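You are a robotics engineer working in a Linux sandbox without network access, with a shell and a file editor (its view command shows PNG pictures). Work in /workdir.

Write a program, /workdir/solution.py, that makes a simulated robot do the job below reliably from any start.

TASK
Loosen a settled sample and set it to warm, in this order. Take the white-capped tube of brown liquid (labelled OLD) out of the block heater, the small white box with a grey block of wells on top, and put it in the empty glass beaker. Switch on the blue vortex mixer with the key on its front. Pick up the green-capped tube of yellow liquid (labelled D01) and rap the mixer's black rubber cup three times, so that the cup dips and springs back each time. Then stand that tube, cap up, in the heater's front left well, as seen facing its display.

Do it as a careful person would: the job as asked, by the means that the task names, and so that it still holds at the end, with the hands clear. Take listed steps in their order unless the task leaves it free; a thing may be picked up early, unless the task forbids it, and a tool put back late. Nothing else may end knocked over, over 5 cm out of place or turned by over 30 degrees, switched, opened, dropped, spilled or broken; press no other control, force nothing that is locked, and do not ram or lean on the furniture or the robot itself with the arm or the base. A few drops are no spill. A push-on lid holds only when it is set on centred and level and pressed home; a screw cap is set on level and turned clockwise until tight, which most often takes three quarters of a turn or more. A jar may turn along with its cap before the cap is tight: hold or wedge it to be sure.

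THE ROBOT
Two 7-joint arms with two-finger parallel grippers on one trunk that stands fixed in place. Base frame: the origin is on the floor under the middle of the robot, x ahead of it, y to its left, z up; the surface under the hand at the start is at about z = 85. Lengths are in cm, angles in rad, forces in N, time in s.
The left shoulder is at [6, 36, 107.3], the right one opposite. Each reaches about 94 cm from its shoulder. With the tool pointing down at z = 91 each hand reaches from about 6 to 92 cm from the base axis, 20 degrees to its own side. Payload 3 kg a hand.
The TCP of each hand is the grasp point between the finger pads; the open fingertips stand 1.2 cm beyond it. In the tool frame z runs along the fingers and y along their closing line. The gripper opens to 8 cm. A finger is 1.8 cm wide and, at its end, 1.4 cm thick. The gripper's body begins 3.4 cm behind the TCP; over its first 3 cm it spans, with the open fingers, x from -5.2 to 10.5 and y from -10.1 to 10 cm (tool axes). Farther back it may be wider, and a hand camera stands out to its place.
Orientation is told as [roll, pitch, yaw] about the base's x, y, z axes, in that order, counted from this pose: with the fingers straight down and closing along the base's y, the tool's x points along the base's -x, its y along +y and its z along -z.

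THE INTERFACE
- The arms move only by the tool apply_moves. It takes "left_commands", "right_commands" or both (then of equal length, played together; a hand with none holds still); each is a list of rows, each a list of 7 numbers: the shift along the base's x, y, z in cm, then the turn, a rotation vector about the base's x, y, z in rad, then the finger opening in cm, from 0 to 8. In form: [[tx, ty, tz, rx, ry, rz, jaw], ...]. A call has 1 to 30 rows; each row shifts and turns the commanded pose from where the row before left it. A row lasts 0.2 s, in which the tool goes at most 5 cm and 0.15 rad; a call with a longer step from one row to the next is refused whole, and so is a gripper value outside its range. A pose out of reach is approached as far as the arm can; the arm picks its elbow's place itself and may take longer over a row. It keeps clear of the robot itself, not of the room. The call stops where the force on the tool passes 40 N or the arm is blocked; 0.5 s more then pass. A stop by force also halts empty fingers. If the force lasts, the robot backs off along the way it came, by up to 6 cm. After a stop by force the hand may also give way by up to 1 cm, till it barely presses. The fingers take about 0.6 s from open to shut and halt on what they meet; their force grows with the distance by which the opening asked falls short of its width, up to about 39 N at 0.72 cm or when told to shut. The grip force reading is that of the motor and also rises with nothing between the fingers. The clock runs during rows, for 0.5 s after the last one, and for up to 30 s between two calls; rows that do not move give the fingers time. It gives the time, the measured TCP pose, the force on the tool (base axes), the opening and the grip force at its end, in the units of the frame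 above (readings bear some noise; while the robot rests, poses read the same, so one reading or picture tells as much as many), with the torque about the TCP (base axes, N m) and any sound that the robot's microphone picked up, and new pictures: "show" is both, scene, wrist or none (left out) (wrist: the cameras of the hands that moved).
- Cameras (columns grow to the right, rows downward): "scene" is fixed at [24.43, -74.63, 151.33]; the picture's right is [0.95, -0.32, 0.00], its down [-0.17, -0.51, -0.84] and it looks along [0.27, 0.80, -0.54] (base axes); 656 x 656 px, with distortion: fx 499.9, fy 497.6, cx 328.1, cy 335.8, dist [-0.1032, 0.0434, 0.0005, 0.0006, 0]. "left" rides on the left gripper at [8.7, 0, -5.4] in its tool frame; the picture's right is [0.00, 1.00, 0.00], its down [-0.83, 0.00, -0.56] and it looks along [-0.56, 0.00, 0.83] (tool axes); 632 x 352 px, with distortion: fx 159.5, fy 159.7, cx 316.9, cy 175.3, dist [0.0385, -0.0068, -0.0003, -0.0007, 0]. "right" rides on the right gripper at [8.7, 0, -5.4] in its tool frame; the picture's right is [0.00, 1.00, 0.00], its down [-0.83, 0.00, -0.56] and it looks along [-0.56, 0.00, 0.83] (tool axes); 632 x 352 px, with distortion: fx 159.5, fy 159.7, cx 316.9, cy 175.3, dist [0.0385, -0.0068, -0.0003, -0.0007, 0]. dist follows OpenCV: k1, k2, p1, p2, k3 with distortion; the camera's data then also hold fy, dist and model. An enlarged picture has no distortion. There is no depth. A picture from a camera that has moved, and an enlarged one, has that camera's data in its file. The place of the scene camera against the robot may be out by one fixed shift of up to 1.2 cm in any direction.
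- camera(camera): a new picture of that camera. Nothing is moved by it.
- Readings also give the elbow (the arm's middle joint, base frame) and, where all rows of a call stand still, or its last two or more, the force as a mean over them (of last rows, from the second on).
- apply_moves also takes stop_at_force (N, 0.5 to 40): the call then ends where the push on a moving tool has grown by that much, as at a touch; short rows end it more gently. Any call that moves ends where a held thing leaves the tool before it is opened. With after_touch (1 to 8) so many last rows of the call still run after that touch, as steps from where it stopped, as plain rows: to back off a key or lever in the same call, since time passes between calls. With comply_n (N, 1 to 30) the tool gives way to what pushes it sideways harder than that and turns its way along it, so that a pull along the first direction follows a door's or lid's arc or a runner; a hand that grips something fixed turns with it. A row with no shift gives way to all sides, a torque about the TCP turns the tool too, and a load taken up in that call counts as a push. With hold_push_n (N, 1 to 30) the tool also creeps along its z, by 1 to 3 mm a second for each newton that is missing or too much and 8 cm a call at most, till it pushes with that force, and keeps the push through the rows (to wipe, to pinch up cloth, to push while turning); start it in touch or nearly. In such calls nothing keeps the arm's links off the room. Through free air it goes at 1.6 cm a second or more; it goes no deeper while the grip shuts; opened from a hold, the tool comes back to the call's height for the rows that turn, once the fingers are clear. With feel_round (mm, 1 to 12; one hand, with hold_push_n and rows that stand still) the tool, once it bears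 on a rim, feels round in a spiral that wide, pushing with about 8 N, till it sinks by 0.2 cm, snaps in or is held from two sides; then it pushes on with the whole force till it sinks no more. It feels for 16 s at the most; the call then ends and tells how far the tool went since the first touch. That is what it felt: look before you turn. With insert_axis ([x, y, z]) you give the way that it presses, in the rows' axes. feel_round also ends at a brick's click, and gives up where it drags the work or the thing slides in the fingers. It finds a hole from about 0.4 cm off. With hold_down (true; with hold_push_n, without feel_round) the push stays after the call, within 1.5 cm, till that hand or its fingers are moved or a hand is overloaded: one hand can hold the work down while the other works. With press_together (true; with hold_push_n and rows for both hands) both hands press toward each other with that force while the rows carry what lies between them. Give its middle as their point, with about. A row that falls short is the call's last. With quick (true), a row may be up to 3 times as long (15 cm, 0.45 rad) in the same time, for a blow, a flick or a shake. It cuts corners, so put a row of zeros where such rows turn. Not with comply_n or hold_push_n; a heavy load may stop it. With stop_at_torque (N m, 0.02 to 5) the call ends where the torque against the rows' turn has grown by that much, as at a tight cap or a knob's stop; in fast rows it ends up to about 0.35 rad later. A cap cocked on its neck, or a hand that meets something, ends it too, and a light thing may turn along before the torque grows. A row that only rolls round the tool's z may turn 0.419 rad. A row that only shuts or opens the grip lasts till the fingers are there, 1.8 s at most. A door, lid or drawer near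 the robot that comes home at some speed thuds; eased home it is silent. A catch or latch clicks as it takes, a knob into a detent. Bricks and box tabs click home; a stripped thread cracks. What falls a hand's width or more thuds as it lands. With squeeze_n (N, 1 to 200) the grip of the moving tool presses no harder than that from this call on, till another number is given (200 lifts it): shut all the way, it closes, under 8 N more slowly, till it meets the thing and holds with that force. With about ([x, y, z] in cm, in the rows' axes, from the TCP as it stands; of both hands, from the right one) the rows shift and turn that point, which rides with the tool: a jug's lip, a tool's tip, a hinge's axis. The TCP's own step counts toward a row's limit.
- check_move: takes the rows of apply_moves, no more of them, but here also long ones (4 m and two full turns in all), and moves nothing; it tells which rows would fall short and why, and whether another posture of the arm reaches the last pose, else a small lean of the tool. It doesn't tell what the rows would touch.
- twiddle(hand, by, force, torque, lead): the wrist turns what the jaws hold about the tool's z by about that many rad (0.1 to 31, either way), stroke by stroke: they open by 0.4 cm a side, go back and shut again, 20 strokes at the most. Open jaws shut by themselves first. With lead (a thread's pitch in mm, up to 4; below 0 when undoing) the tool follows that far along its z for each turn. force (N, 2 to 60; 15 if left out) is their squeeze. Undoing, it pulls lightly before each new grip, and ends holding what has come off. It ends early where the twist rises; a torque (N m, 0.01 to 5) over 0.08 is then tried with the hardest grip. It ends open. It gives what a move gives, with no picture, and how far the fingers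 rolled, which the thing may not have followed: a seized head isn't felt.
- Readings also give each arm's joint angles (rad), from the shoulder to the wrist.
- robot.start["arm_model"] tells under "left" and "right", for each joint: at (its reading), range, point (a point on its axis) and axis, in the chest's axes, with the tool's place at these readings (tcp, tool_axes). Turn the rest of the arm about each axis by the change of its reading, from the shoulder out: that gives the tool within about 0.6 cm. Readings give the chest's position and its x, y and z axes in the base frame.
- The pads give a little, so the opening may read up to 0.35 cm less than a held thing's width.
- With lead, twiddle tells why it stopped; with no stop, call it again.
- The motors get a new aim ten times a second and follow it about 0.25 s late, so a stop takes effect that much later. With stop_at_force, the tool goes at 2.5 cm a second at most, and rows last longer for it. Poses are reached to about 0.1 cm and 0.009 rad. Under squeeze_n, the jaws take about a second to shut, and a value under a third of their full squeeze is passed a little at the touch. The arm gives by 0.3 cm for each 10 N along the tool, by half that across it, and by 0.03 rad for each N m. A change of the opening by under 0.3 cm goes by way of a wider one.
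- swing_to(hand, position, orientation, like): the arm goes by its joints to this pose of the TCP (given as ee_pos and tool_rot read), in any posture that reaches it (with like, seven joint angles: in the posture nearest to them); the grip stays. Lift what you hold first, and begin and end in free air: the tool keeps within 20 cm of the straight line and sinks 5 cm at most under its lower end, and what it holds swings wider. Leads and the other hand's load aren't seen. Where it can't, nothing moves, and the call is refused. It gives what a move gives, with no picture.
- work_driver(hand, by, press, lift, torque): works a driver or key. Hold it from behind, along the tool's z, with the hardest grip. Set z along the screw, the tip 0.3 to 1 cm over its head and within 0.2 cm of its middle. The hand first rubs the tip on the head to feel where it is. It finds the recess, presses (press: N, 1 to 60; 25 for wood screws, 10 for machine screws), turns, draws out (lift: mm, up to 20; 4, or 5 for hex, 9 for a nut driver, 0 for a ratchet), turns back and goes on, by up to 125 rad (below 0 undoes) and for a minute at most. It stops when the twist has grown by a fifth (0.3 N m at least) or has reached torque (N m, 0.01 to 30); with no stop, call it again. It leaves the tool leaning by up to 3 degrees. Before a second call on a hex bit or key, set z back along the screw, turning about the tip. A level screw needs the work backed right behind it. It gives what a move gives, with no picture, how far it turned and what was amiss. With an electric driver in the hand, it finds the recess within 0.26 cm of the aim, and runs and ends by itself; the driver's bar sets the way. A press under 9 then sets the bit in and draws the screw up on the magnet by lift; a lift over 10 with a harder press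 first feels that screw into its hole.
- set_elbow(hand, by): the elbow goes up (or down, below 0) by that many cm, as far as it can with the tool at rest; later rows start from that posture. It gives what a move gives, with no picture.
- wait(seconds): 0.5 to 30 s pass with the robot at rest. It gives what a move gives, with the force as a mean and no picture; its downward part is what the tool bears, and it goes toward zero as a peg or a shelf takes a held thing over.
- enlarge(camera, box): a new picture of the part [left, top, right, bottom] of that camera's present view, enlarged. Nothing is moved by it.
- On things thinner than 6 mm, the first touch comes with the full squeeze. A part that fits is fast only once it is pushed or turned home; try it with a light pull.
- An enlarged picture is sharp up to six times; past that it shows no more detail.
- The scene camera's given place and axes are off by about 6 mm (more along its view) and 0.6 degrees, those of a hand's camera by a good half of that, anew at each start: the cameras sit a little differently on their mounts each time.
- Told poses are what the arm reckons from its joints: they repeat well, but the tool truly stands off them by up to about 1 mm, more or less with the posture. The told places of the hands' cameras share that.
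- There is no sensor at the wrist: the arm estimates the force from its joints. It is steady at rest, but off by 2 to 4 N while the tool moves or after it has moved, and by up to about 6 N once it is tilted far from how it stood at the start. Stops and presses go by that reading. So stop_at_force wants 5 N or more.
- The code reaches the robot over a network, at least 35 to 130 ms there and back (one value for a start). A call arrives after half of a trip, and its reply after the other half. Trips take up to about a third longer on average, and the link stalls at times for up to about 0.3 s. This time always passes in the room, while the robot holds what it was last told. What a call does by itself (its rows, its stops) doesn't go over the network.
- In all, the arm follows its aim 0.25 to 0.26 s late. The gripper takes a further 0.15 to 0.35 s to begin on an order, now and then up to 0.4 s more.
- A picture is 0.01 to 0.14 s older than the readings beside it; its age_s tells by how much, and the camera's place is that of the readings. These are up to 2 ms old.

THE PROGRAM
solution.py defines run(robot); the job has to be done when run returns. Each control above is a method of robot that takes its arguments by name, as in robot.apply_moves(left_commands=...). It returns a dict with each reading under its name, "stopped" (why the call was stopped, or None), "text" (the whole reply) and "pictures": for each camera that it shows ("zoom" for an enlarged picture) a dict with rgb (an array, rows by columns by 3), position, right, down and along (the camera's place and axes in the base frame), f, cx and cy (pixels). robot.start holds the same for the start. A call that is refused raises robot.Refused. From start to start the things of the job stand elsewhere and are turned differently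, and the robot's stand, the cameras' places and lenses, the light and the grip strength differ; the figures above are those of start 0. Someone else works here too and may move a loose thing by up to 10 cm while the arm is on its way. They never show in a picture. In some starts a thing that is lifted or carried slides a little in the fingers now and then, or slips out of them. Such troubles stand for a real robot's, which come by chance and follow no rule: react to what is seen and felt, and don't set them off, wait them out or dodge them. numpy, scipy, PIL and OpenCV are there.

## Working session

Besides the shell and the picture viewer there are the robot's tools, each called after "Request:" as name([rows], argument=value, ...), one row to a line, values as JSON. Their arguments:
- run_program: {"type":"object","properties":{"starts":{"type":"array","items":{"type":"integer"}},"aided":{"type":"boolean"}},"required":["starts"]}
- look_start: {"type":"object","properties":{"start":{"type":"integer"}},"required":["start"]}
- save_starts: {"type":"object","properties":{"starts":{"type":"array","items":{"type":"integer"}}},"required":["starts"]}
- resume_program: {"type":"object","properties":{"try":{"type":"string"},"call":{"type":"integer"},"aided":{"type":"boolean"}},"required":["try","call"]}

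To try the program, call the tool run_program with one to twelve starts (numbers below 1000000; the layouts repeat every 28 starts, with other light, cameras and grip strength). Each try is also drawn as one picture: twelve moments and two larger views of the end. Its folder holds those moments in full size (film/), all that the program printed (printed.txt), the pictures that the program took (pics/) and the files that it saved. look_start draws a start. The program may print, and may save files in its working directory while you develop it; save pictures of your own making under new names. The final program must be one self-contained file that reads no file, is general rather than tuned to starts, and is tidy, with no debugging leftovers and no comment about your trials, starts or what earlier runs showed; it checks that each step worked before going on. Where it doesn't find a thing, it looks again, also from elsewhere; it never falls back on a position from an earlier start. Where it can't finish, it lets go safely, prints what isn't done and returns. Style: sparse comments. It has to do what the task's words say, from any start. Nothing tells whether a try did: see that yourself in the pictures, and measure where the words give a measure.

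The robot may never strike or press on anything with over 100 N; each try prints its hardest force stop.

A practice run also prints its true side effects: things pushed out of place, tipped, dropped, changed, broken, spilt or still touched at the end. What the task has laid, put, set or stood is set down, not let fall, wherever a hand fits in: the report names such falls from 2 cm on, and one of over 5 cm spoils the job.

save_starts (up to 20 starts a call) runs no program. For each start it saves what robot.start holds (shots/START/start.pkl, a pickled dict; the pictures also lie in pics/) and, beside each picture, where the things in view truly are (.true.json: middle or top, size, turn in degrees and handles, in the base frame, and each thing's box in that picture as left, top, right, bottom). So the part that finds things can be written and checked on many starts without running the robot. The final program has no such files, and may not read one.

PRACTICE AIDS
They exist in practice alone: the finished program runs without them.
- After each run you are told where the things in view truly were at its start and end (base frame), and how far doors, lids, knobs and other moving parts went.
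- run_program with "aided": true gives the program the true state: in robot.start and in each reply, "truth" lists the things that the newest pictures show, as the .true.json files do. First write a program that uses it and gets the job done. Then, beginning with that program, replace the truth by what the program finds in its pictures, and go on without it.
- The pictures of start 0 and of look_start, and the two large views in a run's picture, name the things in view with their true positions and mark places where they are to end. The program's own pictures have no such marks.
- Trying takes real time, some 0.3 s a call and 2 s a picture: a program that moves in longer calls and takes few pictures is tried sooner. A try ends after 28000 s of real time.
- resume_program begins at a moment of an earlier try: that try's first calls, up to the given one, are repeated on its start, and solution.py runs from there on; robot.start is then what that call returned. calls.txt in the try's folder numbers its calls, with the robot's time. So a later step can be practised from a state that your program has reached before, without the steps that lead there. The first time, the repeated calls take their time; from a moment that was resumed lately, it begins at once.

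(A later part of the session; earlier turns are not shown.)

```bash
cd /workdir/dev; cat p1_core.py p2_find.py
```

```text
"""Put the OLD tube in the beaker, switch on the mixer, rap its cup with D01 and stand D01 in the heater."""
import itertools

import cv2
import numpy as np
from scipy import ndimage
from scipy.optimize import least_squares
from scipy.spatial.transform import Rotation

UP = np.array([0.0, 0.0, 1.0])
BENCH = 85.0


def unit(v):
    return v / np.maximum(np.linalg.norm(v, axis=-1, keepdims=True), 1e-9)


def turn(axis, degrees):
    return Rotation.from_euler(axis, degrees, degrees=True).as_matrix()


def aligned(a, b):
    """The smallest rotation that takes unit vector a to b."""
    cross = np.cross(a, b)
    return Rotation.from_rotvec(unit(cross) * np.arctan2(np.linalg.norm(cross), a @ b)).as_matrix()


def heading(degrees):
    return np.array([np.cos(np.radians(degrees)), np.sin(np.radians(degrees)), 0.0])


def bearing(v):
    return np.degrees(np.arctan2(v[1], v[0]))


def placed(points, pose):
    """Points of a thing that stands on the bench at pose (x, y, yaw)."""
    return np.asarray(points, float) @ turn("z", pose[2]).T + [pose[0], pose[1], BENCH]


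def lathe(*profile, n=32):
    """Points of a round body about the z axis, from (radius, z) pairs."""
    a = np.linspace(0, 2 * np.pi, n, endpoint=False)
    return np.vstack([np.c_[r * np.cos(a), r * np.sin(a), np.full(n, z)] for r, z in profile])


def corners(xs, ys, zs):
    return np.array(list(itertools.product(xs, ys, zs)), float)


class View:
    """A picture and its camera; shift corrects the camera's place along its own axes."""

    def __init__(self, picture, shift=(0, 0, 0)):
        self.picture = picture
        self.axes = np.array([picture["right"], picture["down"], picture["along"]], float)
        self.place = np.array(picture["position"], float) + np.asarray(shift) @ self.axes
        self.focal = np.array([picture["f"], picture.get("fy", picture["f"])], float)
        self.centre = np.array([picture["cx"], picture["cy"]], float)
        self.dist = np.array(picture.get("dist", [0] * 5), float)
        self.size = np.array(picture["rgb"].shape[1::-1])
        rgb = cv2.GaussianBlur(picture["rgb"].astype(np.float32), (0, 0), 0.7)
        self.r, self.g, self.b = np.log(rgb + 12).transpose(2, 0, 1)
        self.light = (self.r + self.g + self.b) / 3

    def tint(self, name):
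        r, g, b = self.r, self.g, self.b
        return {
            "dark": lambda: -self.light,
            "black": lambda: -np.maximum(np.maximum(r, g), b),
            "white": lambda: np.minimum(np.minimum(r, g), b),
            "brown": lambda: r - b,
            "green": lambda: g - np.maximum(r, b),
            "blue": lambda: b - np.maximum(r, g),
            "orange": lambda: r - np.maximum(g, b),
            "yellow": lambda: np.minimum(r, g) - b,
            "teal": lambda: np.minimum(g, b) - r,
        }[name]()

    def _bend(self, xy):
        k1, k2, p1, p2, k3 = self.dist
        x, y = xy[..., 0], xy[..., 1]
        rr = np.minimum(x * x + y * y, 6.0)
        scale = 1 + rr * (k1 + rr * (k2 + rr * k3))
        return np.stack([x * scale + 2 * p1 * x * y + p2 * (rr + 2 * x * x),
                         y * scale + 2 * p2 * x * y + p1 * (rr + 2 * y * y)], -1)

    def project(self, points):
        d = (np.asarray(points, float) - self.place) @ self.axes.T
        return self._bend(d[..., :2] / np.maximum(d[..., 2:], 0.05)) * self.focal + self.centre

    def ray(self, uv):
        seen = (np.asarray(uv, float) - self.centre) / self.focal
        xy = seen.copy()
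        for _ in range(8):
            xy += seen - self._bend(xy)
        return unit(np.concatenate([xy, np.ones_like(xy[..., :1])], -1) @ self.axes)

    def on_level(self, uv, z):
        d = self.ray(uv)
        return self.place + d * (z - self.place[2]) / np.minimum(d[..., 2:], -1e-3)

    def inside(self, uv, border=0):
        return np.all((uv >= border) & (uv <= self.size - 1 - border), axis=-1)

    def scale(self, point):
        """Pixels per cm at a point."""
        return self.focal[0] / max((point - self.place) @ self.axes[2], 0.05)

    def sample(self, image, points):
        return pixels(image, self.project(points))


def pixels(image, uv):
    return ndimage.map_coordinates(image, [uv[..., 1], uv[..., 0]], order=1, cval=np.nan)


def blobs(mask, least):
    """Pixel lists (u, v) of the connected parts of a mask, largest first."""
    count, labels, stats, _ = cv2.connectedComponentsWithStats(mask.astype(np.uint8))
    order = sorted(range(1, count), key=lambda i: -stats[i, cv2.CC_STAT_AREA])
    return [np.argwhere(labels == i)[:, ::-1].astype(float) for i in order[:30]
            if stats[i, cv2.CC_STAT_AREA] >= least]


def outline_samples(uv, n=48, convex=True):
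    """Evenly spaced places on the hull (or else the loop) of uv, as weights on its points, with outward normals."""
    a = cv2.convexHull(uv.astype(np.float32), returnPoints=False).ravel() if convex else np.arange(len(uv))
    b = np.roll(a, -1)
    side = uv[b] - uv[a]
    length = np.linalg.norm(side, axis=1)
    ends = np.cumsum(length)
    along = (np.arange(n) + 0.5) / n * ends[-1]
    k = np.searchsorted(ends, along)
    back = (ends[k] - along) / np.maximum(length[k], 1e-9)
    weights = np.zeros((n, len(uv)))
    weights[np.arange(n), a[k]] += back
    weights[np.arange(n), b[k]] += 1 - back
    normal = side[:, ::-1] * [1, -1]
    return weights, unit(normal[k]) * np.sign(np.sum(normal * uv[a]))


def fit_outlines(views, images, shape, guess, reach, spread, contrast=0.12, loops=()):
    """Adjust guess until each part of shape(guess) is outlined by a fall in its image.

    reach is how far to search (cm), spread how far each parameter may stray; parts not in loops are convex.
    Returns the parameters and, for each part, the share of its outline that lies on such an edge.
    """
    x = start = np.array(guess, float)
    views = views if isinstance(views, list) else [views] * len(images)
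    for width in (reach, reach, reach / 2, reach / 4, reach / 4):
        edges = []
        for k, (view, image, part) in enumerate(zip(views, images, shape(x))):
            uv, scale = view.project(part), view.scale(part.mean(0))
            weights, normal = outline_samples(uv, convex=k not in loops)
            span = max(int(width * scale), 4)
            steps = np.arange(-span - 2, span + 3)
            profile = pixels(image, (weights @ uv)[:, None] + normal[:, None] * steps[:, None])
            fall = np.nan_to_num(profile[:, :-4] + profile[:, 1:-3] - profile[:, 3:-1] - profile[:, 4:]) / 2
            best = np.argmax(fall * (1 - 0.5 * (steps[2:-2] / span) ** 2), 1)
            found = fall[np.arange(len(best)), best] > contrast
            offset = np.sum(normal * (weights @ uv), 1) + steps[2:-2][best]
            edges.append((weights, normal, offset, found, max(0.04 * scale, 1.5)))

        def gaps(p):
            return [(np.sum(normal * (weights @ view.project(part)), 1) - offset) / slack
                    for view, part, (weights, normal, offset, _, slack) in zip(views, shape(p), edges)]

        def errors(step):
            return np.concatenate([g[e[3]] for g, e in zip(gaps(x + step), edges)] + [(x + step - start) / spread])

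        x = x + least_squares(errors, np.zeros_like(x), loss="soft_l1" if width == reach else "cauchy",
                              f_scale=0.5, x_scale=spread, max_nfev=25).x
    return x, np.array([np.mean(e[3] & (abs(g) < 1)) for g, e in zip(gaps(x), edges)])


def best_shift(view, images, parts, shifts, gap):
    """The shift that best lays the parts' outlines on falls in their images, and its score."""
    score = np.zeros(len(shifts))
    for image, part in zip(images, parts):
        weights, normal = outline_samples(view.project(part), 24)
        uv = view.project(weights @ part + shifts[:, None])
        step = normal * max(gap * view.scale(part.mean(0)), 1.0)
        score += np.clip(np.nan_to_num(pixels(image, uv - step) - pixels(image, uv + step)), -0.1, 0.4).mean(1)
    return shifts[np.argmax(score)], score.max()


def fit_standing(view, images, parts, guess, contrast):
    """The pose of a thing on the bench; its height gives a little, since the camera may be slightly askew."""
    give = np.linalg.norm(placed(np.zeros(3), guess) - view.place) / 250
    x, share = fit_outlines(view, images, lambda x: [part + x[3] * UP for part in parts(x[:3])], [*guess, 0],
                            0.5, np.array([1.0, 1.0, 5.0, give]), contrast)
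    return x[:3], share


def grid(reach, step):
    line = np.arange(-reach, reach + step / 2, step)
    return corners(line, line, [0])


# The hand, in tool axes.
CAMERA_PLACE = np.array([8.65, 0.0, -5.31])
CAMERA_AXES = np.array([[0, 1, 0], [-0.827, 0, -0.5622], [-0.5622, 0, 0.827]])
SHUT_PADS = np.vstack([corners([0.875], [-0.845, 0.845], [-0.745, 0.79]), corners([-0.875], [-0.68, 0.68], [-0.745])])

# The things, each in its own axes: x away from its front, z up from its foot.
WELLS = corners([1.0, 5.6], [3.5, 0.0, -3.5], [13.5])
FRONT_LEFT = 0
WELL_DEPTH = 5.9
HEATER_KEY = corners([-10.4, -10.0], [-6.4, -3.0], [2.6, 5.0])
HEATER_DISPLAY = corners([-10.0], [-1.1, 5.9], [2.6, 5.0])
BLOCK_TOP = corners([-1.2, 7.8], [-5.5, 5.5], [13.5])
MIXER_BODY = np.vstack([lathe((0.96, 1.2), (1.24, 1.55), (1.25, 4.85), (1.16, 5.45), n=16) + corner
                        for corner in corners([-5.84, 5.84], [-4.53, 4.53], [0])] + [lathe((4.0, 7.8), (3.6, 8.55))])
MIXER_KEY = corners([-7.25, -7.0], [-1.7, 1.7], [1.5, 3.3])
MIXER_DISPLAY = corners([-7.0], [-4.55, -2.24], [1.75, 3.1])
MIXER_LAMP = np.array([-7.05, 3.25, 2.45])
CUP = lathe((1.15, 9.45), (1.5, 9.7), (1.72, 11.47))
CUP_FLOOR, CUP_TRAVEL = 10.3, 0.3
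RIM_RADIUS, RIM_HEIGHT, BEAKER_FLOOR = 3.43, 9.4, 0.3
TUBE_LENGTH, RACK_FLOOR = 12.0, 0.3
CAP = lathe((1.1, 10.8), (1.1, 11.85), (0.97, 12.0))
CAP_FRONT = np.array([1.1 * heading(a) + z * UP for z, way in ((11.0, 1), (12.15, -1)) for a in range(-84, 85, 12)[::way]])
LIQUID = lathe((0.22, 0.09), (0.71, 2.17), (0.71, 3.2))


def tool_pose(picture):
    """The tool's place and axes that belong to a hand camera's picture."""
    axes = np.array([picture["right"], picture["down"], picture["along"]]).T @ CAMERA_AXES
    return picture["position"] - axes @ CAMERA_PLACE, Rotation.from_matrix(axes).as_matrix()


def mount_shift(view):
    """How far the camera sits off its told place, from a picture of the shut pads; None if unclear."""
    place, axes = tool_pose(view.picture)
    pads, black = SHUT_PADS @ axes.T + place, view.tint("black")
    sight = unit(place - view.place)
    across = np.array([axes[:, 1], np.cross(sight, axes[:, 1]), sight])
    shift, _ = best_shift(view, [black], [pads], grid(1.4, 0.1) @ across, 0.15)
    shift, share = fit_outlines(view, [black], lambda x: [pads + x], shift, 0.25, np.ones(3))
    return -shift @ view.axes.T if share[0] > 0.7 else None


def spots(view, tint, level, z, least, most):
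    """Places at height z of the patches of a colour that are between least and most cm across."""
    found = []
    for uv in blobs(view.tint(tint) > level, 5):
        place = view.on_level(uv.mean(0), z)
        slant = unit(place - view.place) @ view.axes[2]
        across = 2 * np.sqrt(len(uv) * slant / np.pi) / view.scale(place)
        if least < across < most and 20 < place[0] < 115 and abs(place[1]) < 80:
            found.append((place, uv))
    return found


def heater_guesses(view):
    """Poses of the heater, from its orange key with the teal display to its left."""
    teal, guesses = np.maximum(view.tint("teal"), 0), []
    for key, _ in spots(view, "orange", 0.35, BENCH + 3.8, 1.3, 5.0):
        poses = [[*(key - turn("z", yaw) @ HEATER_KEY.mean(0))[:2], yaw] for yaw in range(-50, 51, 10)]
        line = np.linspace(HEATER_DISPLAY[:2].mean(0), HEATER_DISPLAY[2:].mean(0), 12)
        lit = [np.nan_to_num(view.sample(teal, placed(line, pose))).mean() for pose in poses]
        if max(lit) > 0.2:
            guesses.append(np.array(poses[np.argmax(lit)]))
    return guesses


def block_parts(pose):
    return [lathe((0.92, 0.0)) + well for well in placed(WELLS, pose)] + [placed(BLOCK_TOP, pose)]


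def heater_parts(pose):
    return block_parts(pose) + [placed(HEATER_KEY, pose), placed(HEATER_DISPLAY, pose)]


def fit_wells(view, guess):
    """The heater's pose and which wells show empty, from a close view of its block."""
    images = [view.tint("dark")] * (len(WELLS) + 1)
    shift, _ = best_shift(view, images, block_parts(guess), grid(5.0, 0.25), 0.25)
    pose, share = fit_outlines(view, images, block_parts, guess + shift, 0.3, np.array([0.5, 0.5, 4.0]))
    near = np.linalg.norm((pose - guess)[:2]) < 1.5
    return (pose, share[:-1] > 0.8) if near and np.sum(share[:-1] > 0.6) >= 2 else None


def fit_heater(view, guess):
    """The heater's pose from a view of its front and its wells."""
    dark = view.tint("dark")
    images = [dark] * (len(WELLS) + 1) + [view.tint("orange"), dark]
    key, trials = placed(HEATER_KEY.mean(0), guess), []
    for yaw in guess[2] + np.arange(-30, 31, 3):
        pose = np.array([*(key - turn("z", yaw) @ HEATER_KEY.mean(0))[:2], yaw])
        shift, score = best_shift(view, images, heater_parts(pose), grid(2.4, 0.3), 0.3)
        trials.append((score, pose + shift))
    guess = max(trials, key=lambda t: t[0])[1]
    pose, share = fit_standing(view, images, heater_parts, guess, 0.1)
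    return pose if np.sum(share[:len(WELLS)] > 0.6) >= 2 and share[-2:].mean() > 0.4 else None


def mixer_guesses(view):
    return [np.array([place[0] + 0.5, place[1], 0.0]) for place, _ in spots(view, "blue", 0.22, BENCH + 5, 7, 17)]


def mixer_parts(pose):
    return [placed(part, pose) for part in (MIXER_BODY, MIXER_KEY, MIXER_DISPLAY, CUP)]


def fit_mixer(view, guess, yaws=(0,), reach=1.5):
    """The mixer's pose; None unless its front shows."""
    blue = view.tint("blue")
    images = [blue, -blue, -blue, view.tint("black")]
    trials = []
    for yaw in yaws:
        shift, score = best_shift(view, images, mixer_parts(guess + [0, 0, yaw]), grid(reach, 0.3), 0.35)
        trials.append((score, guess + shift + [0, 0, yaw]))
    guess = max(trials, key=lambda t: t[0])[1]
    pose, share = fit_standing(view, images, mixer_parts, guess, 0.06)
    return pose if share[1:3].max() > 0.6 and share.mean() > 0.5 else None


def fit_cup(view, guess):
    """The mixer's pose from a close view of its cup."""
    images = [view.tint("black")]
    shift, _ = best_shift(view, images, [placed(CUP, guess)], grid(0.9, 0.15), 0.2)
    x, share = fit_outlines(view, images, lambda x: [placed(CUP, [*x[:2], 0]) + x[2] * UP],
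                            [*(guess + shift)[:2], 0], 0.3, np.array([0.5, 0.5, 0.15]), 0.08)
    return np.array([*x[:2], guess[2]]) if share[0] > 0.45 else None


def lamp_lit(view, mixer):
    glow = view.sample(view.g, placed(MIXER_LAMP + grid(0.8, 0.1)[:, ::-1], mixer))
    return np.sum(glow > np.log(200)) > 12


def cap_guesses(view):
    return [np.array([place[0], place[1], 0.0])
            for place, uv in spots(view, "green", 0.22, BENCH + RACK_FLOOR + 11.5, 1.6, 3.4)
            if np.median(pixels(view.tint("yellow"), uv)) > 0.25]


def fit_cap(view, guess):
    """The place of the upright green-capped tube in the rack."""
    images, cap = [view.tint("green")], CAP + RACK_FLOOR * UP
    shift, _ = best_shift(view, images, [placed(cap, guess)], grid(3.0, 0.2), 0.25)
    place, share = fit_outlines(view, images, lambda x: [placed(cap, [*x, 0])], (guess + shift)[:2], 0.3,
                                np.full(2, 0.5), 0.08)
    return np.array([*place, 0.0]) if share[0] > 0.6 else None


def tube_points(points, tip, axis):
    """Points of a tube whose tip is at tip and whose cap lies along axis."""
    front = unit(np.cross(axis, [0, 1, 0]))
    return points @ np.array([front, np.cross(axis, front), axis]) + tip


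def fit_held_tube(views, tip, axis):
    """Tip and axis (tool axes) of the held green-capped tube, from views of its cap and its liquid."""
    images = [views[0].tint("green"), views[1].tint("yellow")]
    poses = [tool_pose(view.picture) for view in views]

    def held(x):
        swing = Rotation.from_euler("yx", x[:2], degrees=True).as_matrix()
        return swing @ (tip + x[2] * axis + x[3] * np.cross(axis, [0, 1, 0])) + [0, x[4], 0], swing @ axis

    def shape(x):
        return [tube_points(part, *held(x)) @ axes.T + place for part, (place, axes) in zip((CAP_FRONT, LIQUID), poses)]

    def score(x):
        return sum(best_shift(view, [image], [part], grid(0.2, 0.2), 0.2)[1]
                   for view, image, part in zip(views, images, shape(x)))

    guess = max(([swing, 0, slide, 0, 0] for swing in np.arange(-30, 31, 2.0)
                 for slide in np.arange(-0.9, 1.3, 0.3)), key=score)
    x, share = fit_outlines(views, images, shape, guess, 0.35, np.array([4, 2, 0.4, 0.2, 0.1]), 0.08, [0])
    return held(x) if share.min() > 0.25 and share.mean() > 0.45 else None


def rim_peaks(view, low, high, step, count):
    """Likeliest middles of the beaker's rim, a thin dark ring, between two corners; with their scores."""
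    pad, gap = RIM_RADIUS + 1, max(0.3, 3 * step)
    xs, ys = (np.arange(low[i] - pad, high[i] + pad, step) for i in (0, 1))
    level = corners(xs, ys, [BENCH + RIM_HEIGHT]).reshape(len(xs), len(ys), 3)
    light = cv2.GaussianBlur(view.light, (0, 0), max(0.04 * view.scale(level.mean((0, 1))), 0.1))
    plan = view.sample(light, level)

    def moved(image, way):
        return np.roll(image, tuple(-np.round(way[:2] / step).astype(int)), (0, 1))

    score = np.zeros_like(plan)
    for angle in np.arange(0, 180, 7.5):
        way = heading(angle)
        line = np.minimum(moved(plan, gap * way), moved(plan, -gap * way)) - plan
        line = np.clip(np.nan_to_num(line) / 0.15, 0, 1)
        score += (moved(line, RIM_RADIUS * way) + moved(line, -RIM_RADIUS * way)) / 48
    score = ndimage.gaussian_filter(score, 0.08 / step) - ndimage.uniform_filter(score, int(2.5 / step))
    tops = np.argwhere((score == ndimage.maximum_filter(score, int(3 / step))) & (score > 0.1))
    tops = sorted(tops, key=lambda t: -score[tuple(t)])[:count]
    return [(np.array([xs[i], ys[j], 0.0]), score[i, j]) for i, j in tops]


def beaker_guesses(view):
    return [place for place, score in rim_peaks(view, (24, -62), (85, 45), 0.15, 2) if score > 0.17]


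def fit_beaker(view, guess, reach=3.0):
    peaks = rim_peaks(view, guess - reach, guess + reach, 0.06, 1)
    return peaks[0][0] if peaks and peaks[0][1] > 0.23 else None


def bystanders(views):
    """Boxes (x, y, yaw, half sizes, top) under whatever shows the same colour from several sides."""
    axes = np.arange(24.0, 112), np.arange(-80.0, 70), np.arange(BENCH + 2, BENCH + 32)
    cells, sights, found = corners(*axes).reshape(*map(len, axes), 3), [], []
    for view in views:
        uv = view.project(cells)
        side, low = np.moveaxis((uv - view.centre) / view.focal, -1, 0)
        beside_fingers = view.inside(uv) & ((low < 0.25) | ((abs(side) > 1.1) & (low < 0.65)))
        u, v = np.moveaxis(np.where(beside_fingers[..., None], uv + 0.5, 0).astype(int), -1, 0)
        sights.append((beside_fingers, v, u))
    for tint, least in (("green", 0.2), ("blue", 0.3), ("yellow", 0.55), ("teal", 0.35)):
        masks = [ndimage.maximum_filter(view.tint(tint), 5) > least for view in views]
        votes = sum(seen & mask[v, u] for mask, (seen, v, u) in zip(masks, sights))
        solid = (votes >= 3) & (votes >= 0.8 * sum(seen for seen, _, _ in sights))
        labels, _ = ndimage.label(solid, np.ones((3, 3, 3)))
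        for part in sorted(ndimage.value_indices(labels, ignore_value=0).values(), key=lambda p: -len(p[0])):
            # Colour that a larger thing accounts for is no sign of another one.
            if sum(np.mean(seen[part] & mask[v[part], u[part]]) > 0.5 for mask, (seen, v, u) in zip(masks, sights)) < 3:
                continue
            for mask, (seen, v, u) in zip(masks, sights):
                taken = np.zeros_like(mask)
                taken[v[part], u[part]] = True
                mask &= ~ndimage.maximum_filter(taken, 9)
            # The cones of sight overlap most widely at the thing's true height.
            areas = np.bincount(part[2])
            level = np.flatnonzero(areas >= 0.85 * areas.max())[-1]
            middle, size, yaw = cv2.minAreaRect(cells[part][part[2] == level, :2].astype(np.float32))
            found.append((*middle, yaw, size[0] / 2, size[1] / 2, axes[2][level]))
    return found


def gains(before, view, tints):
    """For each tint, how much it has grown (0 to 1) since a picture from the same place."""
    uv = before.project(view.on_level(np.moveaxis(np.indices(view.size), 0, -1).swapaxes(0, 1), BENCH + 4))
    maps = []
    for tint in tints:
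        old, new = pixels(before.tint(tint), uv), view.tint(tint)
        old = np.nan_to_num(old + np.nanmedian(new - old), nan=9)
        maps.append(np.clip((new - ndimage.maximum_filter(old, 3) - 0.04) / 0.12, 0, 1))
    return maps


def stray_tube(pairs, cap, liquid):
    """Tip and axis of a tube that shows in the second picture of each pair and not in the first; or None."""
    sights = []
    for before, view in pairs:
        lid, fill, lighter, darker = gains(before, view, (cap, liquid, "white", "dark"))
        body = np.maximum(fill, np.maximum(lighter, darker))
        sights.append((view, ndimage.gaussian_filter(lid, 2.5), *ndimage.gaussian_filter([fill, body], (0, 1.5, 1.5))))

    def votes(layer, points):
        seen = np.sort([np.nan_to_num(sight[0].sample(sight[layer], points)) for sight in sights], axis=0)
        return seen[-3:].mean(0) / 2 + seen[-2] / 2

    def score(top, axis):
        def along(layer, *depths):
            return np.mean([votes(layer, top - depth * axis) for depth in depths], 0)
        return along(1, 0) + along(2, 7.5, 9, 10) + along(3, 1.5, 3, 4.5, 6, 7.5, 9) - along(3, -2, 13) / 2

    cells = np.stack(np.meshgrid(np.arange(24, 104, 0.7), np.arange(-66, 50, 0.7), np.arange(BENCH + 1, BENCH + 27, 0.7)), -1)
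    rim = votes(1, cells) + votes(3, cells) / 2
    peaks = (rim == ndimage.maximum_filter(rim, 3)) & (rim > 0.1)
    tops = cells[peaks][np.argsort(-rim[peaks])[:60], None]
    if not len(tops):
        return None
    axes = np.array([turn("z", yaw) @ turn("y", lean) @ UP for lean in range(0, 106, 5)
                     for yaw in np.linspace(0, 360, int(72 * np.sin(np.radians(lean))) + 1, endpoint=False)])
    scores = np.where(tops[..., 2] - 11.4 * axes[:, 2] > BENCH - 1.5, score(tops + 0 * axes, axes), 0)
    i, j = np.unravel_index(np.argmax(scores), scores.shape)
    top, axis = tops[i, 0], axes[j]
    nudges = corners(*[[-1, 0, 1]] * 3)
    for step in (0.6, 0.6, 0.3, 0.3, 0.15, 0.15, 0.07):
        tops = np.repeat(top + step * nudges, len(nudges), 0)
        axes = unit(tops - np.tile(top - 9 * axis + step * nudges, (len(nudges), 1)))
        scores = score(tops, axes)
        top, axis = tops[np.argmax(scores)], axes[np.argmax(scores)]
    return top - (TUBE_LENGTH - 0.6) * axis, axis, scores.max()
```

```bash
cd /workdir/dev; cat p3_plan.py
```

```text
DOWN = np.diag([-1.0, 1.0, -1.0])
UPPER_ARM, FOREARM, WRIST_OFFSET, TOOL_LENGTH = 32.66, 39.28, 8.8, 20.7
HAND_BALLS = np.array(
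    [(0, y, z, r) for z, r, w in ((-5.3, 2.0, 8.1), (-7.6, 2.7, 7.4), (-9.4, 3.0, 7.0)) for y in np.linspace(-w, w, 9)]
    + [(-3.8, y, z, 1.6) for y in (-0.7, 0.7) for z in (-4.9, -6.8)]
    + [(9.0, 0, -5.6, 2.0), (6.2, 0, -7.4, 1.0), (4.2, 0, -8.6, 1.0), (0, 7, -13.5, 2.6), (0, -7, -13.5, 2.6)]
    + [(0, 0, z, 4.6) for z in (-13, -17, -21, -26)])


def orient(yaw, tilt, roll=0, spin=0):
    """Tool axes with the fingers tilted from straight down toward the heading yaw."""
    return turn("z", yaw) @ turn("y", -tilt) @ turn("x", roll) @ turn("z", spin) @ DOWN


def shifted(pose, by):
    return pose[0] + by, pose[1]


class Hold:
    """Where a tube sits in the hand: its tip and the way to its cap, in tool axes."""

    def __init__(self, tip, axis):
        self.tip, self.axis = tip, axis

    @classmethod
    def under_cap(cls, tilt):
        axis = orient(0, tilt).T @ UP
        return cls(-(TUBE_LENGTH - 2.5) * axis, axis)

    def pose(self, tip, yaw, lean=0):
        """The tool pose that puts the tip there, with the tube's foot leaning toward the heading yaw."""
        upright = aligned(DOWN @ self.axis, UP) @ DOWN
        axes = turn("z", yaw) @ turn("y", -lean) @ upright
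        return tip - axes @ self.tip, axes

    def balls(self):
        return np.array([[*(self.tip + s * self.axis), r] for s, r in ((0.4, 0.4), (2, 0.9), (4, 0.9), (6, 0.9))])


def box(pose, middle, half, top, radius=0.0):
    """An upright box with rounded sides that stands on the bench."""
    return [*placed([*middle, 0], pose)[:2], pose[2], half[0], half[1], radius, BENCH + top]


def heater_boxes(pose):
    return [box(pose, (0, 0), (9.2, 7.0), 7.2, 1.0), box(pose, (3.3, 0), (4.5, 5.5), 13.5)]


def mixer_boxes(pose):
    return [box(pose, (0, 0), (5.6, 4.5), 5.8, 1.3), box(pose, (0, 0), (0, 0), 7.8, 4.3),
            box(pose, (0, 0), (0, 0), 9.0, 3.0), box(pose, (0, 0), (0, 0), 11.6, 1.65)]


def box_distances(points, boxes):
    """Distance from each point (rows) to each box (columns)."""
    boxes = np.asarray(boxes, float).reshape(-1, 7)
    dx, dy = points[:, :1] - boxes[:, 0], points[:, 1:2] - boxes[:, 1]
    c, s = np.cos(np.radians(boxes[:, 2])), np.sin(np.radians(boxes[:, 2]))
    a, b = abs(c * dx + s * dy) - boxes[:, 3], abs(c * dy - s * dx) - boxes[:, 4]
    side = np.hypot(np.maximum(a, 0), np.maximum(b, 0)) + np.minimum(np.maximum(a, b), 0) - boxes[:, 5]
    over = points[:, 2:3] - boxes[:, 6]
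    return np.hypot(np.maximum(side, 0), np.maximum(over, 0)) + np.minimum(np.maximum(side, over), 0)


class Stuck(Exception):
    pass


class Dropped(Exception):
    pass


class Arm:
    """One arm with its gripper and camera."""

    def __init__(self, robot, name):
        self.robot, self.name, self.reading = robot, name, robot.start
        self.side = 1 if name == "left" else -1
        self.shoulder = np.add(robot.start["chest position"], robot.start["arm_model"][name]["point"][0])
        self.first = robot.start["pictures"][name]
        self.pose = tool_pose(self.first)
        self.shift = np.zeros(3)
        self.jaw = 8.0
        self.hold = None

    def read(self, name):
        return np.array(self.reading[f"{self.name}_{name}"], float)

    def outward(self, point):
        return bearing(point - self.shoulder)

    def twist(self, pose):
        """The hand's heading, counted the way that its last joint can turn."""
        away = self.outward(pose[0])
        return away - self.side * ((self.side * (away - bearing(pose[1][:, 1]) + 90) + 135) % 360 - 135)

    def joints(self, pose):
        """Wrist and elbow for a tool pose, with the elbow up, and the reach left over."""
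        along = pose[1][:, 2]
        top = pose[0] - TOOL_LENGTH * along
        level = unit((top - self.shoulder) * [1, 1, 0])
        ahead, forearm = np.cross(along, np.cross(level, -UP)), level
        for _ in range(5):
            wrist = top - WRIST_OFFSET * unit(forearm - (forearm @ along) * along + 0.2 * ahead)
            span = np.linalg.norm(wrist - self.shoulder)
            line = (wrist - self.shoulder) / span
            rise = unit(UP - line[2] * line)
            part = min((span ** 2 + UPPER_ARM ** 2 - FOREARM ** 2) / (2 * span), UPPER_ARM)
            elbow = self.shoulder + part * line + np.sqrt(max(UPPER_ARM ** 2 - part ** 2, 0)) * rise
            forearm = unit(unit(wrist - elbow) - 0.21 * rise)
        return wrist, elbow, UPPER_ARM + FOREARM - span

    def room(self, pose, boxes, extra=None):
        """The clearance of the hand's body and the arm, and of any extra balls; far below 0 out of reach."""
        wrist, elbow, spare = self.joints(pose)
        if spare < 0.45 or not -100 < self.side * (self.outward(pose[0]) - self.twist(pose)) < 195:
            return -20 + min(spare, 0)
        balls = HAND_BALLS if extra is None else np.vstack([HAND_BALLS, extra])
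        points = np.vstack([balls[:, :3] @ pose[1].T + pose[0], np.linspace(wrist, elbow, 6)])
        gaps = np.c_[box_distances(points, boxes), points[:, 2] - BENCH].min(1)
        return np.min(gaps - np.r_[balls[:, 3], np.full(6, 6.0)])

    def strain(self, poses, boxes):
        """How unwelcome these poses are; infinite if the arm cannot take one."""
        room = min(self.room(pose, boxes) for pose in poses)
        if room < 0.2:
            return np.inf
        spare = min(self.joints(pose)[2] for pose in poses)
        askew = abs(self.twist(poses[0]) - self.outward(poses[0][0]))
        return max(3 - room, 0) ** 2 + 0.3 * max(3 - spare, 0) ** 2 + min(askew / 45, 1.5) ** 2

    def between(self, a, b, step):
        """Poses from a (left out) to b, one for each row."""
        twists = self.twist(a), self.twist(b)
        start = turn("z", -twists[0]) @ a[1]
        swing = Rotation.from_matrix(turn("z", -twists[1]) @ b[1] @ start.T).as_rotvec()
        angle = np.linalg.norm(swing) + abs(np.radians(twists[1] - twists[0]))
        n = int(max(np.ceil(np.linalg.norm(b[0] - a[0]) / step), np.ceil(angle / 0.13), 1))
        return [(a[0] + t * (b[0] - a[0]),
                 turn("z", np.interp(t, (0, 1), twists)) @ Rotation.from_rotvec(t * swing).as_matrix() @ start)
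                for t in np.arange(1, n + 1) / n]

    def play(self, rows, **options):
        """Run rows of shifts and turns; tells whether the call was stopped."""
        rows = [[*map(float, row), self.jaw] for row in rows]
        self.reading = self.robot.apply_moves(**{f"{self.name}_commands": rows}, **options)
        self.pose = self.read("ee_pos"), Rotation.from_euler("xyz", self.read("tool_rot")).as_matrix() @ DOWN
        if self.hold and self.jaw == 0 and self.read("opening") < 0.9:
            self.hold = None
            raise Dropped
        return bool(self.reading["stopped"])

    def move(self, *goals, step=3.0, **options):
        """Go straight from goal to goal; tells whether the arm was stopped on the way."""
        path = [self.pose]
        for k, goal in enumerate(goals):
            path += path[-1:] * (k > 0) + self.between(path[-1], goal, step)
        rows = [np.r_[b[0] - a[0], Rotation.from_matrix(b[1] @ a[1].T).as_rotvec()] for a, b in zip(path, path[1:])]
        return any(self.play(rows[i:i + 30], **options) for i in range(0, len(rows), 30))

    def go(self, *goals, step=3.0):
        """Move through free air and make sure of arriving."""
        for _ in range(3):
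            stopped = self.move(*goals, step=step)
            off = np.linalg.norm(self.pose[0] - goals[-1][0])
            askew = Rotation.from_matrix(self.pose[1] @ goals[-1][1].T).magnitude()
            if off < 0.3 and askew < 0.03:
                return
            if stopped and off > 1.5 and "force" in self.reading["stopped"]:
                break
            goals = goals[-1:]
        raise Stuck(f"the {self.name} hand did not get where it was sent")

    def travel(self, goal, boxes):
        """Go to a pose by the shortest of a few routes that keeps clear of the boxes."""
        half = max(self.jaw, self.read("opening")) / 2
        extra = [(0, s * (half + y), z, r) for s in (-1, 1) for y, z, r in ((0.7, 0.2, 1.0), (1.7, -2.2, 1.2))]
        extra = np.vstack([extra, self.hold.balls()]) if self.hold else np.array(extra)
        need = min(2.5, self.room(self.pose, boxes, extra), self.room(goal, boxes, extra)) - 0.25
        detours = [np.array(d, float) for d in ((0, 0, 0), (0, 0, 5), (0, 0, 11), (0, 0, 20), (-9, 0, 4), (-18, 0, 8))]
        routes = [[self.pose, shifted(self.pose, a), shifted(goal, b), goal] for a in detours for b in detours]
        routes.sort(key=lambda r: np.linalg.norm(np.diff([pose[0] for pose in r], axis=0), axis=1).sum())
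        best, most = None, min(need, 0.3)
        for route in routes:
            room = min(self.room(pose, boxes, extra)
                       for a, b in zip(route, route[1:]) for pose in self.between(a, b, 2.0))
            if room >= most:
                best, most = route, room
            if room >= need:
                break
        if best is None:
            raise Stuck(f"the {self.name} hand has no clear way")
        self.go(*[b for a, b in zip(best[:2], best[1:3]) if np.any(a[0] != b[0]) and np.any(b[0] != goal[0])], goal)

    def grip(self, opening, **options):
        self.jaw = float(opening)
        self.play([np.zeros(6)], **options)
        return self.read("opening")

    def push(self):
        """The force on the tool at rest."""
        self.play([np.zeros(6)] * 3)
        return self.read("wrist_force")

    def heard(self, sound):
        return sound in str(self.reading.get("heard", ""))

    def view(self, picture):
        self.pose = tool_pose(picture)
        return View(picture, self.shift)

    def look(self):
        return self.view(self.robot.camera(camera=self.name)["pictures"][self.name])

    def zoom(self, point, radius):
        """An enlarged view of the ball round a point."""
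        axes = CAMERA_AXES @ self.pose[1].T
        place = self.pose[0] + self.pose[1] @ CAMERA_PLACE
        wide = View({**self.first, "position": place, "right": axes[0], "down": axes[1], "along": axes[2]}, self.shift)
        across = unit(np.cross(point - place, axes[:2]))
        uv = wide.project(point + radius * np.vstack([across, -across]))
        low = np.clip(uv.min(0), 0, wide.size - 40)
        high = np.clip(uv.max(0), low + 40, wide.size)
        reply = self.robot.enlarge(camera=self.name, box=[int(v) for v in (*low, *high)])
        return self.view(reply["pictures"]["zoom"])
```

```bash
cd /workdir/dev; cat p4_job.py
```

```text
def cheapest(options, what):
    """The option (cost first) that costs least."""
    best = min(options, key=lambda option: option[0], default=(np.inf,))
    if not np.isfinite(best[0]):
        raise Stuck(f"no hand can {what}")
    return best


def watching(point, yaw, distance, steep, tilt):
    """The tool pose whose camera looks down on a point from that distance, steep degrees below level."""
    axes = orient(yaw, tilt)
    camera = point + distance * (np.sin(np.radians(steep)) * UP - np.cos(np.radians(steep)) * heading(yaw))
    return camera - axes @ CAMERA_PLACE, axes


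class Job:
    STEPS = ("put the OLD tube in the beaker", "switch on the mixer", "rap the cup three times",
             "stand D01 in the front left well")
    FINDERS = {
        "heater": (heater_guesses, fit_heater, (-2, 0, 8), 12.5),
        "mixer": (mixer_guesses, lambda view, guess: fit_mixer(view, guess, range(-45, 46, 9), 3.6), (0, 0, 5.5), 10.5),
        "tube": (cap_guesses, fit_cap, (0, 0, 11.5), 4.5),
        "beaker": (beaker_guesses, fit_beaker, (0, 0, RIM_HEIGHT), 6.5),
    }

    def __init__(self, robot):
        self.robot = robot
        self.arms = [Arm(robot, "right"), Arm(robot, "left")]
        self.at, self.others, self.done, self.raps = {}, [], [], 0
        self.old_well = None
        self.home = None

    def boxes(self):
        found = list(self.others)
        if "heater" in self.at:
            found += heater_boxes(self.at["heater"])
            if self.old_well is not None:
                found.append(box(self.at["heater"], WELLS[self.old_well, :2], (0, 0), 19.6, 1.2))
        if "mixer" in self.at:
            found += mixer_boxes(self.at["mixer"])
        if "tube" in self.at:
            found.append(box(self.at["tube"], (0, 0), (0, 0), 12.3, 1.3))
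        if "beaker" in self.at:
            found.append(box(self.at["beaker"], (0, 0), (0, 0), *((12.3, 4.6) if self.done else (9.5, 3.8))))
        return found

    def rest(self, arm):
        return np.array([32.0, 40.0 * arm.side, BENCH + 39]), orient(0, 0)

    def park(self, arm):
        goal = self.rest(arm)
        if np.linalg.norm(arm.pose[0] - goal[0]) > 3:
            if arm.pose[0][2] < BENCH + 27:
                arm.travel(shifted(arm.pose, [min(0, 62 - arm.pose[0][0]), 0, BENCH + 30 - arm.pose[0][2]]), self.boxes())
            arm.go((np.array([goal[0][0] + 5, arm.pose[0][1], goal[0][2]]), goal[1]), goal, step=4)

    def take_turn(self, arm):
        for other in self.arms:
            if other is not arm:
                self.park(other)

    def calibrate(self, arm, place):
        """Find where the camera sits on its mount, with the bench behind the shut pads."""
        arm.jaw = 0.0
        for yaw, tilt in ((0, -35), (-30 * arm.side, -25), (0, -45)):
            arm.go((place, orient(yaw, tilt)), step=4)
            arm.grip(0, squeeze_n=20)
            shift = mount_shift(arm.zoom(arm.pose[0], 2.4))
            if shift is not None:
                arm.shift = shift
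                arm.jaw = 8.0
                return
        raise Stuck(f"the {arm.name} camera does not show its fingers")

    def spot(self, arm, view, names):
        """Look closely at whatever in the view may be one of these things; tells which were found."""
        found = []
        for name in names:
            guesses, fit, middle, radius = self.FINDERS[name]
            for guess in guesses(view):
                pose = fit(arm.zoom(placed(middle, guess), radius), guess)
                if pose is not None:
                    self.at[name] = pose
                    found.append(name)
                    break
        return found

    def find(self, arm, name):
        """Find a thing anew, from where the hand is and then from elsewhere."""
        if self.spot(arm, arm.look(), [name]):
            return
        for x, y, tilt in ((42, -15, 15), (42, -35, 15), (42, 5, 15), (55, -25, 20), (55, 0, 20), (36, -15, -5)):
            pose = np.array([x, y + 8 * (arm.side + 1), BENCH + 36]), orient(0, tilt)
            arm.travel(pose, self.boxes())
            if self.spot(arm, arm.look(), [name]):
                return
        raise Stuck(f"the {name} is not to be found")

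    def survey(self):
        right, left = self.arms
        views = []
        for arm, places in ((left, [(36, 20, -10, 20)]),
                            (right, [(40, -30, 0, 20), (66, -36, 0, -10), (66, -5, -40, 15), (42, -5, 0, 20)])):
            arm.go((np.array([38.0, arm.pose[0][1], BENCH + 38]), orient(0, 0)), step=4)
            self.calibrate(arm, np.array([*places[0][:2], BENCH + 38.0]))
            views.append(View(arm.first, arm.shift))
            for x, y, yaw, tilt in places:
                arm.go((np.array([x, y, BENCH + 38.0]), orient(yaw, tilt)), step=4)
                views.append(arm.look())
                if arm is right:
                    self.spot(arm, views[-1], [name for name in self.FINDERS if name not in self.at])
            if arm is left:
                self.park(arm)
        self.before = views[-4:]
        self.others = [[*found[:5], 2.0, found[5] + 1.5] for found in bystanders(views)]
        for name in self.FINDERS:
            if name not in self.at:
                self.find(right, name)
        modelled = heater_boxes(self.at["heater"]) + mixer_boxes(self.at["mixer"]) + [box(self.at["tube"], (0, 0), (0, 0), 12.3, 1.3)]
        self.others = [b for b in self.others
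                       if box_distances(np.array([[b[0], b[1], BENCH]]), modelled).min() > 2]

    def well(self, index):
        return placed(WELLS[index], self.at["heater"])

    def see_wells(self, arm):
        """Measure the heater's wells from close by; tells which show empty, or None."""
        found = fit_wells(arm.zoom(placed(WELLS.mean(0), self.at["heater"]), 5.5), self.at["heater"])
        if found is None:
            return None
        self.at["heater"], empty = found
        return empty

    def upright_ways(self, arm, hold, tip, lift, boxes, turns=(-30, -20, -10, 0, 10, 20, 30)):
        """(cost, yaw) of each way to raise or lower an upright tube there."""
        ways = []
        for yaw in arm.outward(tip) + np.array(turns):
            pose = hold.pose(tip, yaw)
            ways.append((arm.strain([pose, shifted(pose, lift * UP)], boxes), yaw))
        return ways

    def well_way(self, arm, hold, index):
        return min(self.upright_ways(arm, hold, self.well(index) - WELL_DEPTH * UP, WELL_DEPTH + 1.5, self.boxes()))

    def beaker_way(self, arm, hold):
        return min(self.upright_ways(arm, hold, placed(BEAKER_FLOOR * UP, self.at["beaker"]), 11, self.boxes(),
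                                     range(-90, 121, 10)))

    def rack_way(self, arm, hold):
        tube, self.at = self.at["tube"], {name: pose for name, pose in self.at.items() if name != "tube"}
        way = min(self.upright_ways(arm, hold, placed(RACK_FLOOR * UP, tube), 13.5, self.boxes(), range(-80, 81, 10)))
        self.at["tube"] = tube
        return way

    def cup_way(self, arm, hold):
        floor, boxes, ways = placed(CUP_FLOOR * UP, self.at["mixer"]), self.boxes(), []
        for yaw, lean in itertools.product(arm.outward(floor) + np.arange(-30, 31, 10), range(0, 27, 2)):
            pose = hold.pose(floor, yaw, lean)
            rise = pose[1] @ hold.axis
            ways.append((arm.strain([shifted(pose, -0.7 * rise), shifted(pose, 3 * rise)], boxes) + lean / 5, yaw, lean))
        return min(ways)

    def grasp(self, arm, hold, tip, yaw, lift):
        """Take the upright tube whose tip is there and lift it; tells whether it came."""
        pose = hold.pose(tip, yaw)
        before = shifted(pose, -4.5 * pose[1][:, 2])
        arm.jaw = 4.0
        arm.go(before)
        arm.go(pose, step=1.5)
        if not 1.3 < arm.grip(0, squeeze_n=30) < 1.95:
            arm.grip(4)
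            arm.go(before, shifted(before, 5 * UP), step=1.5)
            return False
        arm.hold, self.home = hold, (tip, yaw)
        arm.go(shifted(arm.pose, lift * UP), step=1.5)
        return True

    def lower(self, arm, pose):
        """Lower the held tube to a pose, or till it meets something; tells how far short it ended."""
        short = np.inf
        for _ in range(4):
            stopped = arm.move(pose, step=0.5, stop_at_force=10)
            before, short = short, arm.pose[0][2] - pose[0][2]
            if not stopped or short < 0.35 or before - short < 0.15:
                break
        return short

    def take_old(self):
        well = FRONT_LEFT
        options = []
        for arm, tilt in itertools.product(self.arms, range(25, 60, 5)):
            hold = Hold.under_cap(tilt)
            cost, yaw = self.well_way(arm, hold, well)
            options.append((cost + self.beaker_way(arm, hold)[0] + abs(tilt - 30) / 20, arm, hold, yaw))
        _, arm, hold, yaw = cheapest(options, "carry the OLD tube")
        self.take_turn(arm)
        for _ in range(3):
            self.old_well = well
            arm.jaw = 4.0
            arm.travel(shifted(hold.pose(self.well(well) + 2 * UP, yaw), -3 * heading(yaw)), self.boxes())
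            empty = self.see_wells(arm)
            if empty is None:
                self.find(arm, "heater")
                continue
            self.old_well = None
            if self.grasp(arm, hold, self.well(well) - WELL_DEPTH * UP, yaw, WELL_DEPTH + 1.5):
                return arm
        raise Stuck("the OLD tube could not be taken")

    def put_in_beaker(self, arm):
        for _ in range(8):
            _, yaw = cheapest([self.beaker_way(arm, arm.hold)], "reach into the beaker")
            known = self.at["beaker"]
            arm.travel(arm.hold.pose(placed((RIM_HEIGHT + 2) * UP, known), yaw), self.boxes())
            place = fit_beaker(arm.zoom(placed(RIM_HEIGHT * UP, known), 5), known)
            if place is None:
                self.find(arm, "beaker")
                continue
            self.at["beaker"] = place
            if np.linalg.norm(place - known) < 1:
                break
        else:
            raise Stuck("the beaker does not stay in view")
        bottom = arm.hold.pose(placed(BEAKER_FLOOR * UP, place), yaw)
        arm.go(shifted(bottom, (RIM_HEIGHT + 1.5) * UP))
        arm.go(shifted(bottom, 2.5 * UP), step=1.5)
        self.lower(arm, shifted(bottom, -0.1 * UP))
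        # The fingertips are inside the rim: opened wider, they would wedge in the beaker.
        arm.hold = None
        arm.grip(2.5)
        arm.go(shifted(arm.pose, 2.2 * UP), step=0.8)
        arm.grip(4)
        arm.go(shifted(arm.pose, 9 * UP), step=2)
        arm.zoom(placed(RIM_HEIGHT * UP, place), 6)

    def see_mixer(self, arm):
        """Measure the mixer from in front of it; tells whether its lamp is lit."""
        for distance, steep in ((22, 45), (26, 50), (22, 55)):
            mixer = self.at["mixer"]
            pose = watching(placed(MIXER_KEY.mean(0), mixer), mixer[2], distance, steep, 25)
            arm.travel(pose, self.boxes())
            view = arm.zoom(placed((-2, 0, 5), mixer), 8)
            pose = fit_mixer(view, mixer, (-4, 0, 4))
            if pose is not None:
                self.at["mixer"] = pose
                return lamp_lit(view, pose)
            self.find(arm, "mixer")
        raise Stuck("the mixer's key is not to be seen")

    def key_way(self, arm):
        """(cost, pose) for touching the key with the leading corner of the shut fingers."""
        mixer, boxes, ways = self.at["mixer"], self.boxes(), []
        inward, key = heading(mixer[2]), placed([-7.3, 0, 2.55], mixer)
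        tips = corners([-0.93, 0.93], [-1.3, 1.3], [1.2])
        for yaw, tilt, roll, spin in itertools.product(range(-40, 41, 10), range(16, 41, 4), (-14, -7, 0, 7, 14), (0, 180)):
            axes = orient(mixer[2] + yaw, tilt, roll, spin)
            ends = tips @ axes.T
            lead = ends @ inward
            share = np.exp((lead - lead.max()) / 0.4)
            touch = share @ ends / share.sum()
            pose = key - touch - (lead.max() - touch @ inward) * inward, axes
            cost = arm.strain([shifted(pose, 0.3 * inward), shifted(pose, -1.2 * inward)], boxes)
            ways.append((cost + (yaw / 30) ** 2 + (roll / 14) ** 2 + spin / 90, pose))
        return min(ways, key=lambda way: way[0])

    def switch_on(self):
        _, arm = cheapest([(self.key_way(arm)[0], arm) for arm in self.arms], "reach the mixer's key")
        self.take_turn(arm)
        arm.jaw, depth = 0.0, 0.33
        for _ in range(5):
            if self.see_mixer(arm):
                return
            _, pose = cheapest([self.key_way(arm)], "reach the mixer's key")
            inward = heading(self.at["mixer"][2])
            ready = shifted(pose, -1.2 * inward)
            arm.travel(ready, self.boxes())
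            arm.zoom(arm.pose[0], 4)
            for _ in range(3):
                press = pose[0] + depth * inward - arm.pose[0]
                arm.play([np.r_[press / 3, 0, 0, 0]] * 3 + [np.zeros(6)] * 2 + [np.r_[-press, 0, 0, 0]])
                if arm.heard("click") or depth > 0.7:
                    break
                depth += 0.15
        raise Stuck("the mixer's lamp does not light")

    def take_sample(self):
        options = []
        for arm, tilt in itertools.product(self.arms, range(25, 60, 5)):
            hold = Hold.under_cap(tilt)
            cost = sum(way[0] for way in (self.rack_way(arm, hold), self.cup_way(arm, hold),
                                          self.well_way(arm, hold, FRONT_LEFT)))
            options.append((cost + abs(tilt - 30) / 20, arm, hold))
        _, arm, hold = cheapest(options, "carry D01 to both the cup and the well")
        self.take_turn(arm)
        for _ in range(5):
            _, yaw = cheapest([self.rack_way(arm, hold)], "reach D01")
            known = self.at["tube"]
            arm.jaw = 4.0
            arm.travel(shifted(hold.pose(placed(8 * UP, known), yaw), -2.5 * heading(yaw)), self.boxes())
            place = fit_cap(arm.zoom(placed(11.5 * UP, known), 3.5), known)
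            if place is None:
                self.find(arm, "tube")
                continue
            self.at["tube"] = place
            if np.linalg.norm(place - known) < 1.5 and self.grasp(arm, hold, placed(RACK_FLOOR * UP, place), yaw, 13.5):
                del self.at["tube"]
                return arm
        raise Stuck("D01 could not be taken")

    def see_hold(self, arm):
        """Measure how the green-capped tube sits in the hand; tells how far its tip has moved, or None."""
        hold = arm.hold
        views = [arm.zoom(arm.pose[0] + arm.pose[1] @ (hold.tip + up * hold.axis), radius)
                 for up, radius in ((11.2, 2.0), (1.8, 4.0))]
        found = fit_held_tube(views, hold.tip, hold.axis)
        if found is None:
            return None
        arm.hold = Hold(*found)
        return np.linalg.norm(arm.hold.tip - hold.tip)

    def rap(self, arm):
        depth = CUP_TRAVEL + 0.3
        for _ in range(8):
            _, yaw, lean = cheapest([self.cup_way(arm, arm.hold)], "reach the cup")
            known = self.at["mixer"]
            pose = arm.hold.pose(placed(CUP_FLOOR * UP, known), yaw, lean)
            arm.travel(shifted(pose, 3 * pose[1] @ arm.hold.axis), self.boxes())
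            moved = self.see_hold(arm)
            mixer = fit_cup(arm.zoom(placed(11 * UP, known), 3), known)
            if mixer is None:
                self.find(arm, "mixer")
                continue
            self.at["mixer"] = mixer
            if moved is None or moved > 1:
                continue
            pose = arm.hold.pose(placed(CUP_FLOOR * UP, mixer), yaw, lean)
            rise = pose[1] @ arm.hold.axis
            arm.go(shifted(pose, 1.6 * rise))
            arm.zoom(placed(11 * UP, known), 3)
            stroke = np.r_[pose[0] - depth * rise - arm.pose[0], 0, 0, 0]
            while self.raps < 3:
                arm.play([stroke, np.zeros(6), np.zeros(6), -stroke])
                if not arm.heard("click"):
                    depth = min(depth + 0.12, CUP_TRAVEL + 0.7)
                    break
                self.raps += 1
            arm.go(shifted(pose, 3 * rise))
            if self.raps == 3:
                return
        raise Stuck("the cup does not dip")

    def stand_in_well(self, arm):
        for _ in range(6):
            _, yaw = cheapest([self.well_way(arm, arm.hold, FRONT_LEFT)], "reach the well")
            known = self.well(FRONT_LEFT)
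            arm.travel(arm.hold.pose(known + 1.5 * UP, yaw), self.boxes())
            moved = self.see_hold(arm)
            empty = self.see_wells(arm)
            if empty is None:
                self.find(arm, "heater")
                continue
            if moved is None or moved > 0.5:
                continue
            top = arm.hold.pose(self.well(FRONT_LEFT), yaw)
            arm.go(shifted(top, 0.6 * UP))
            arm.zoom(known, 3)
            arm.move(shifted(top, 0.5 * UP))
            if self.lower(arm, shifted(top, -(WELL_DEPTH + 0.1) * UP)) < 0.8:
                arm.hold = None
                arm.grip(4)
                arm.go(shifted(arm.pose, -5 * arm.pose[1][:, 2]), step=1.5)
                self.old_well = FRONT_LEFT
                arm.travel(shifted(top, 2 * UP - 3 * heading(yaw)), self.boxes())
                arm.zoom(known + 3 * UP, 6)
                return
            arm.go(shifted(arm.pose, (top[0][2] + 1.5 - arm.pose[0][2]) * UP), step=1)
        raise Stuck("D01 does not go into the well")

    def work(self):
        self.survey()
        self.put_in_beaker(self.take_old())
        self.done.append(self.STEPS[0])
        self.switch_on()
        self.done.append(self.STEPS[1])
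        arm = self.take_sample()
        self.rap(arm)
        self.done.append(self.STEPS[2])
        self.stand_in_well(arm)
        self.done.append(self.STEPS[3])
        self.park(arm)


def run(robot):
    job = Job(robot)
    try:
        job.work()
    except (Stuck, Dropped, robot.Refused) as trouble:
        print("stopped:", repr(trouble))
    print("not done:", [step for step in Job.STEPS if step not in job.done])
```

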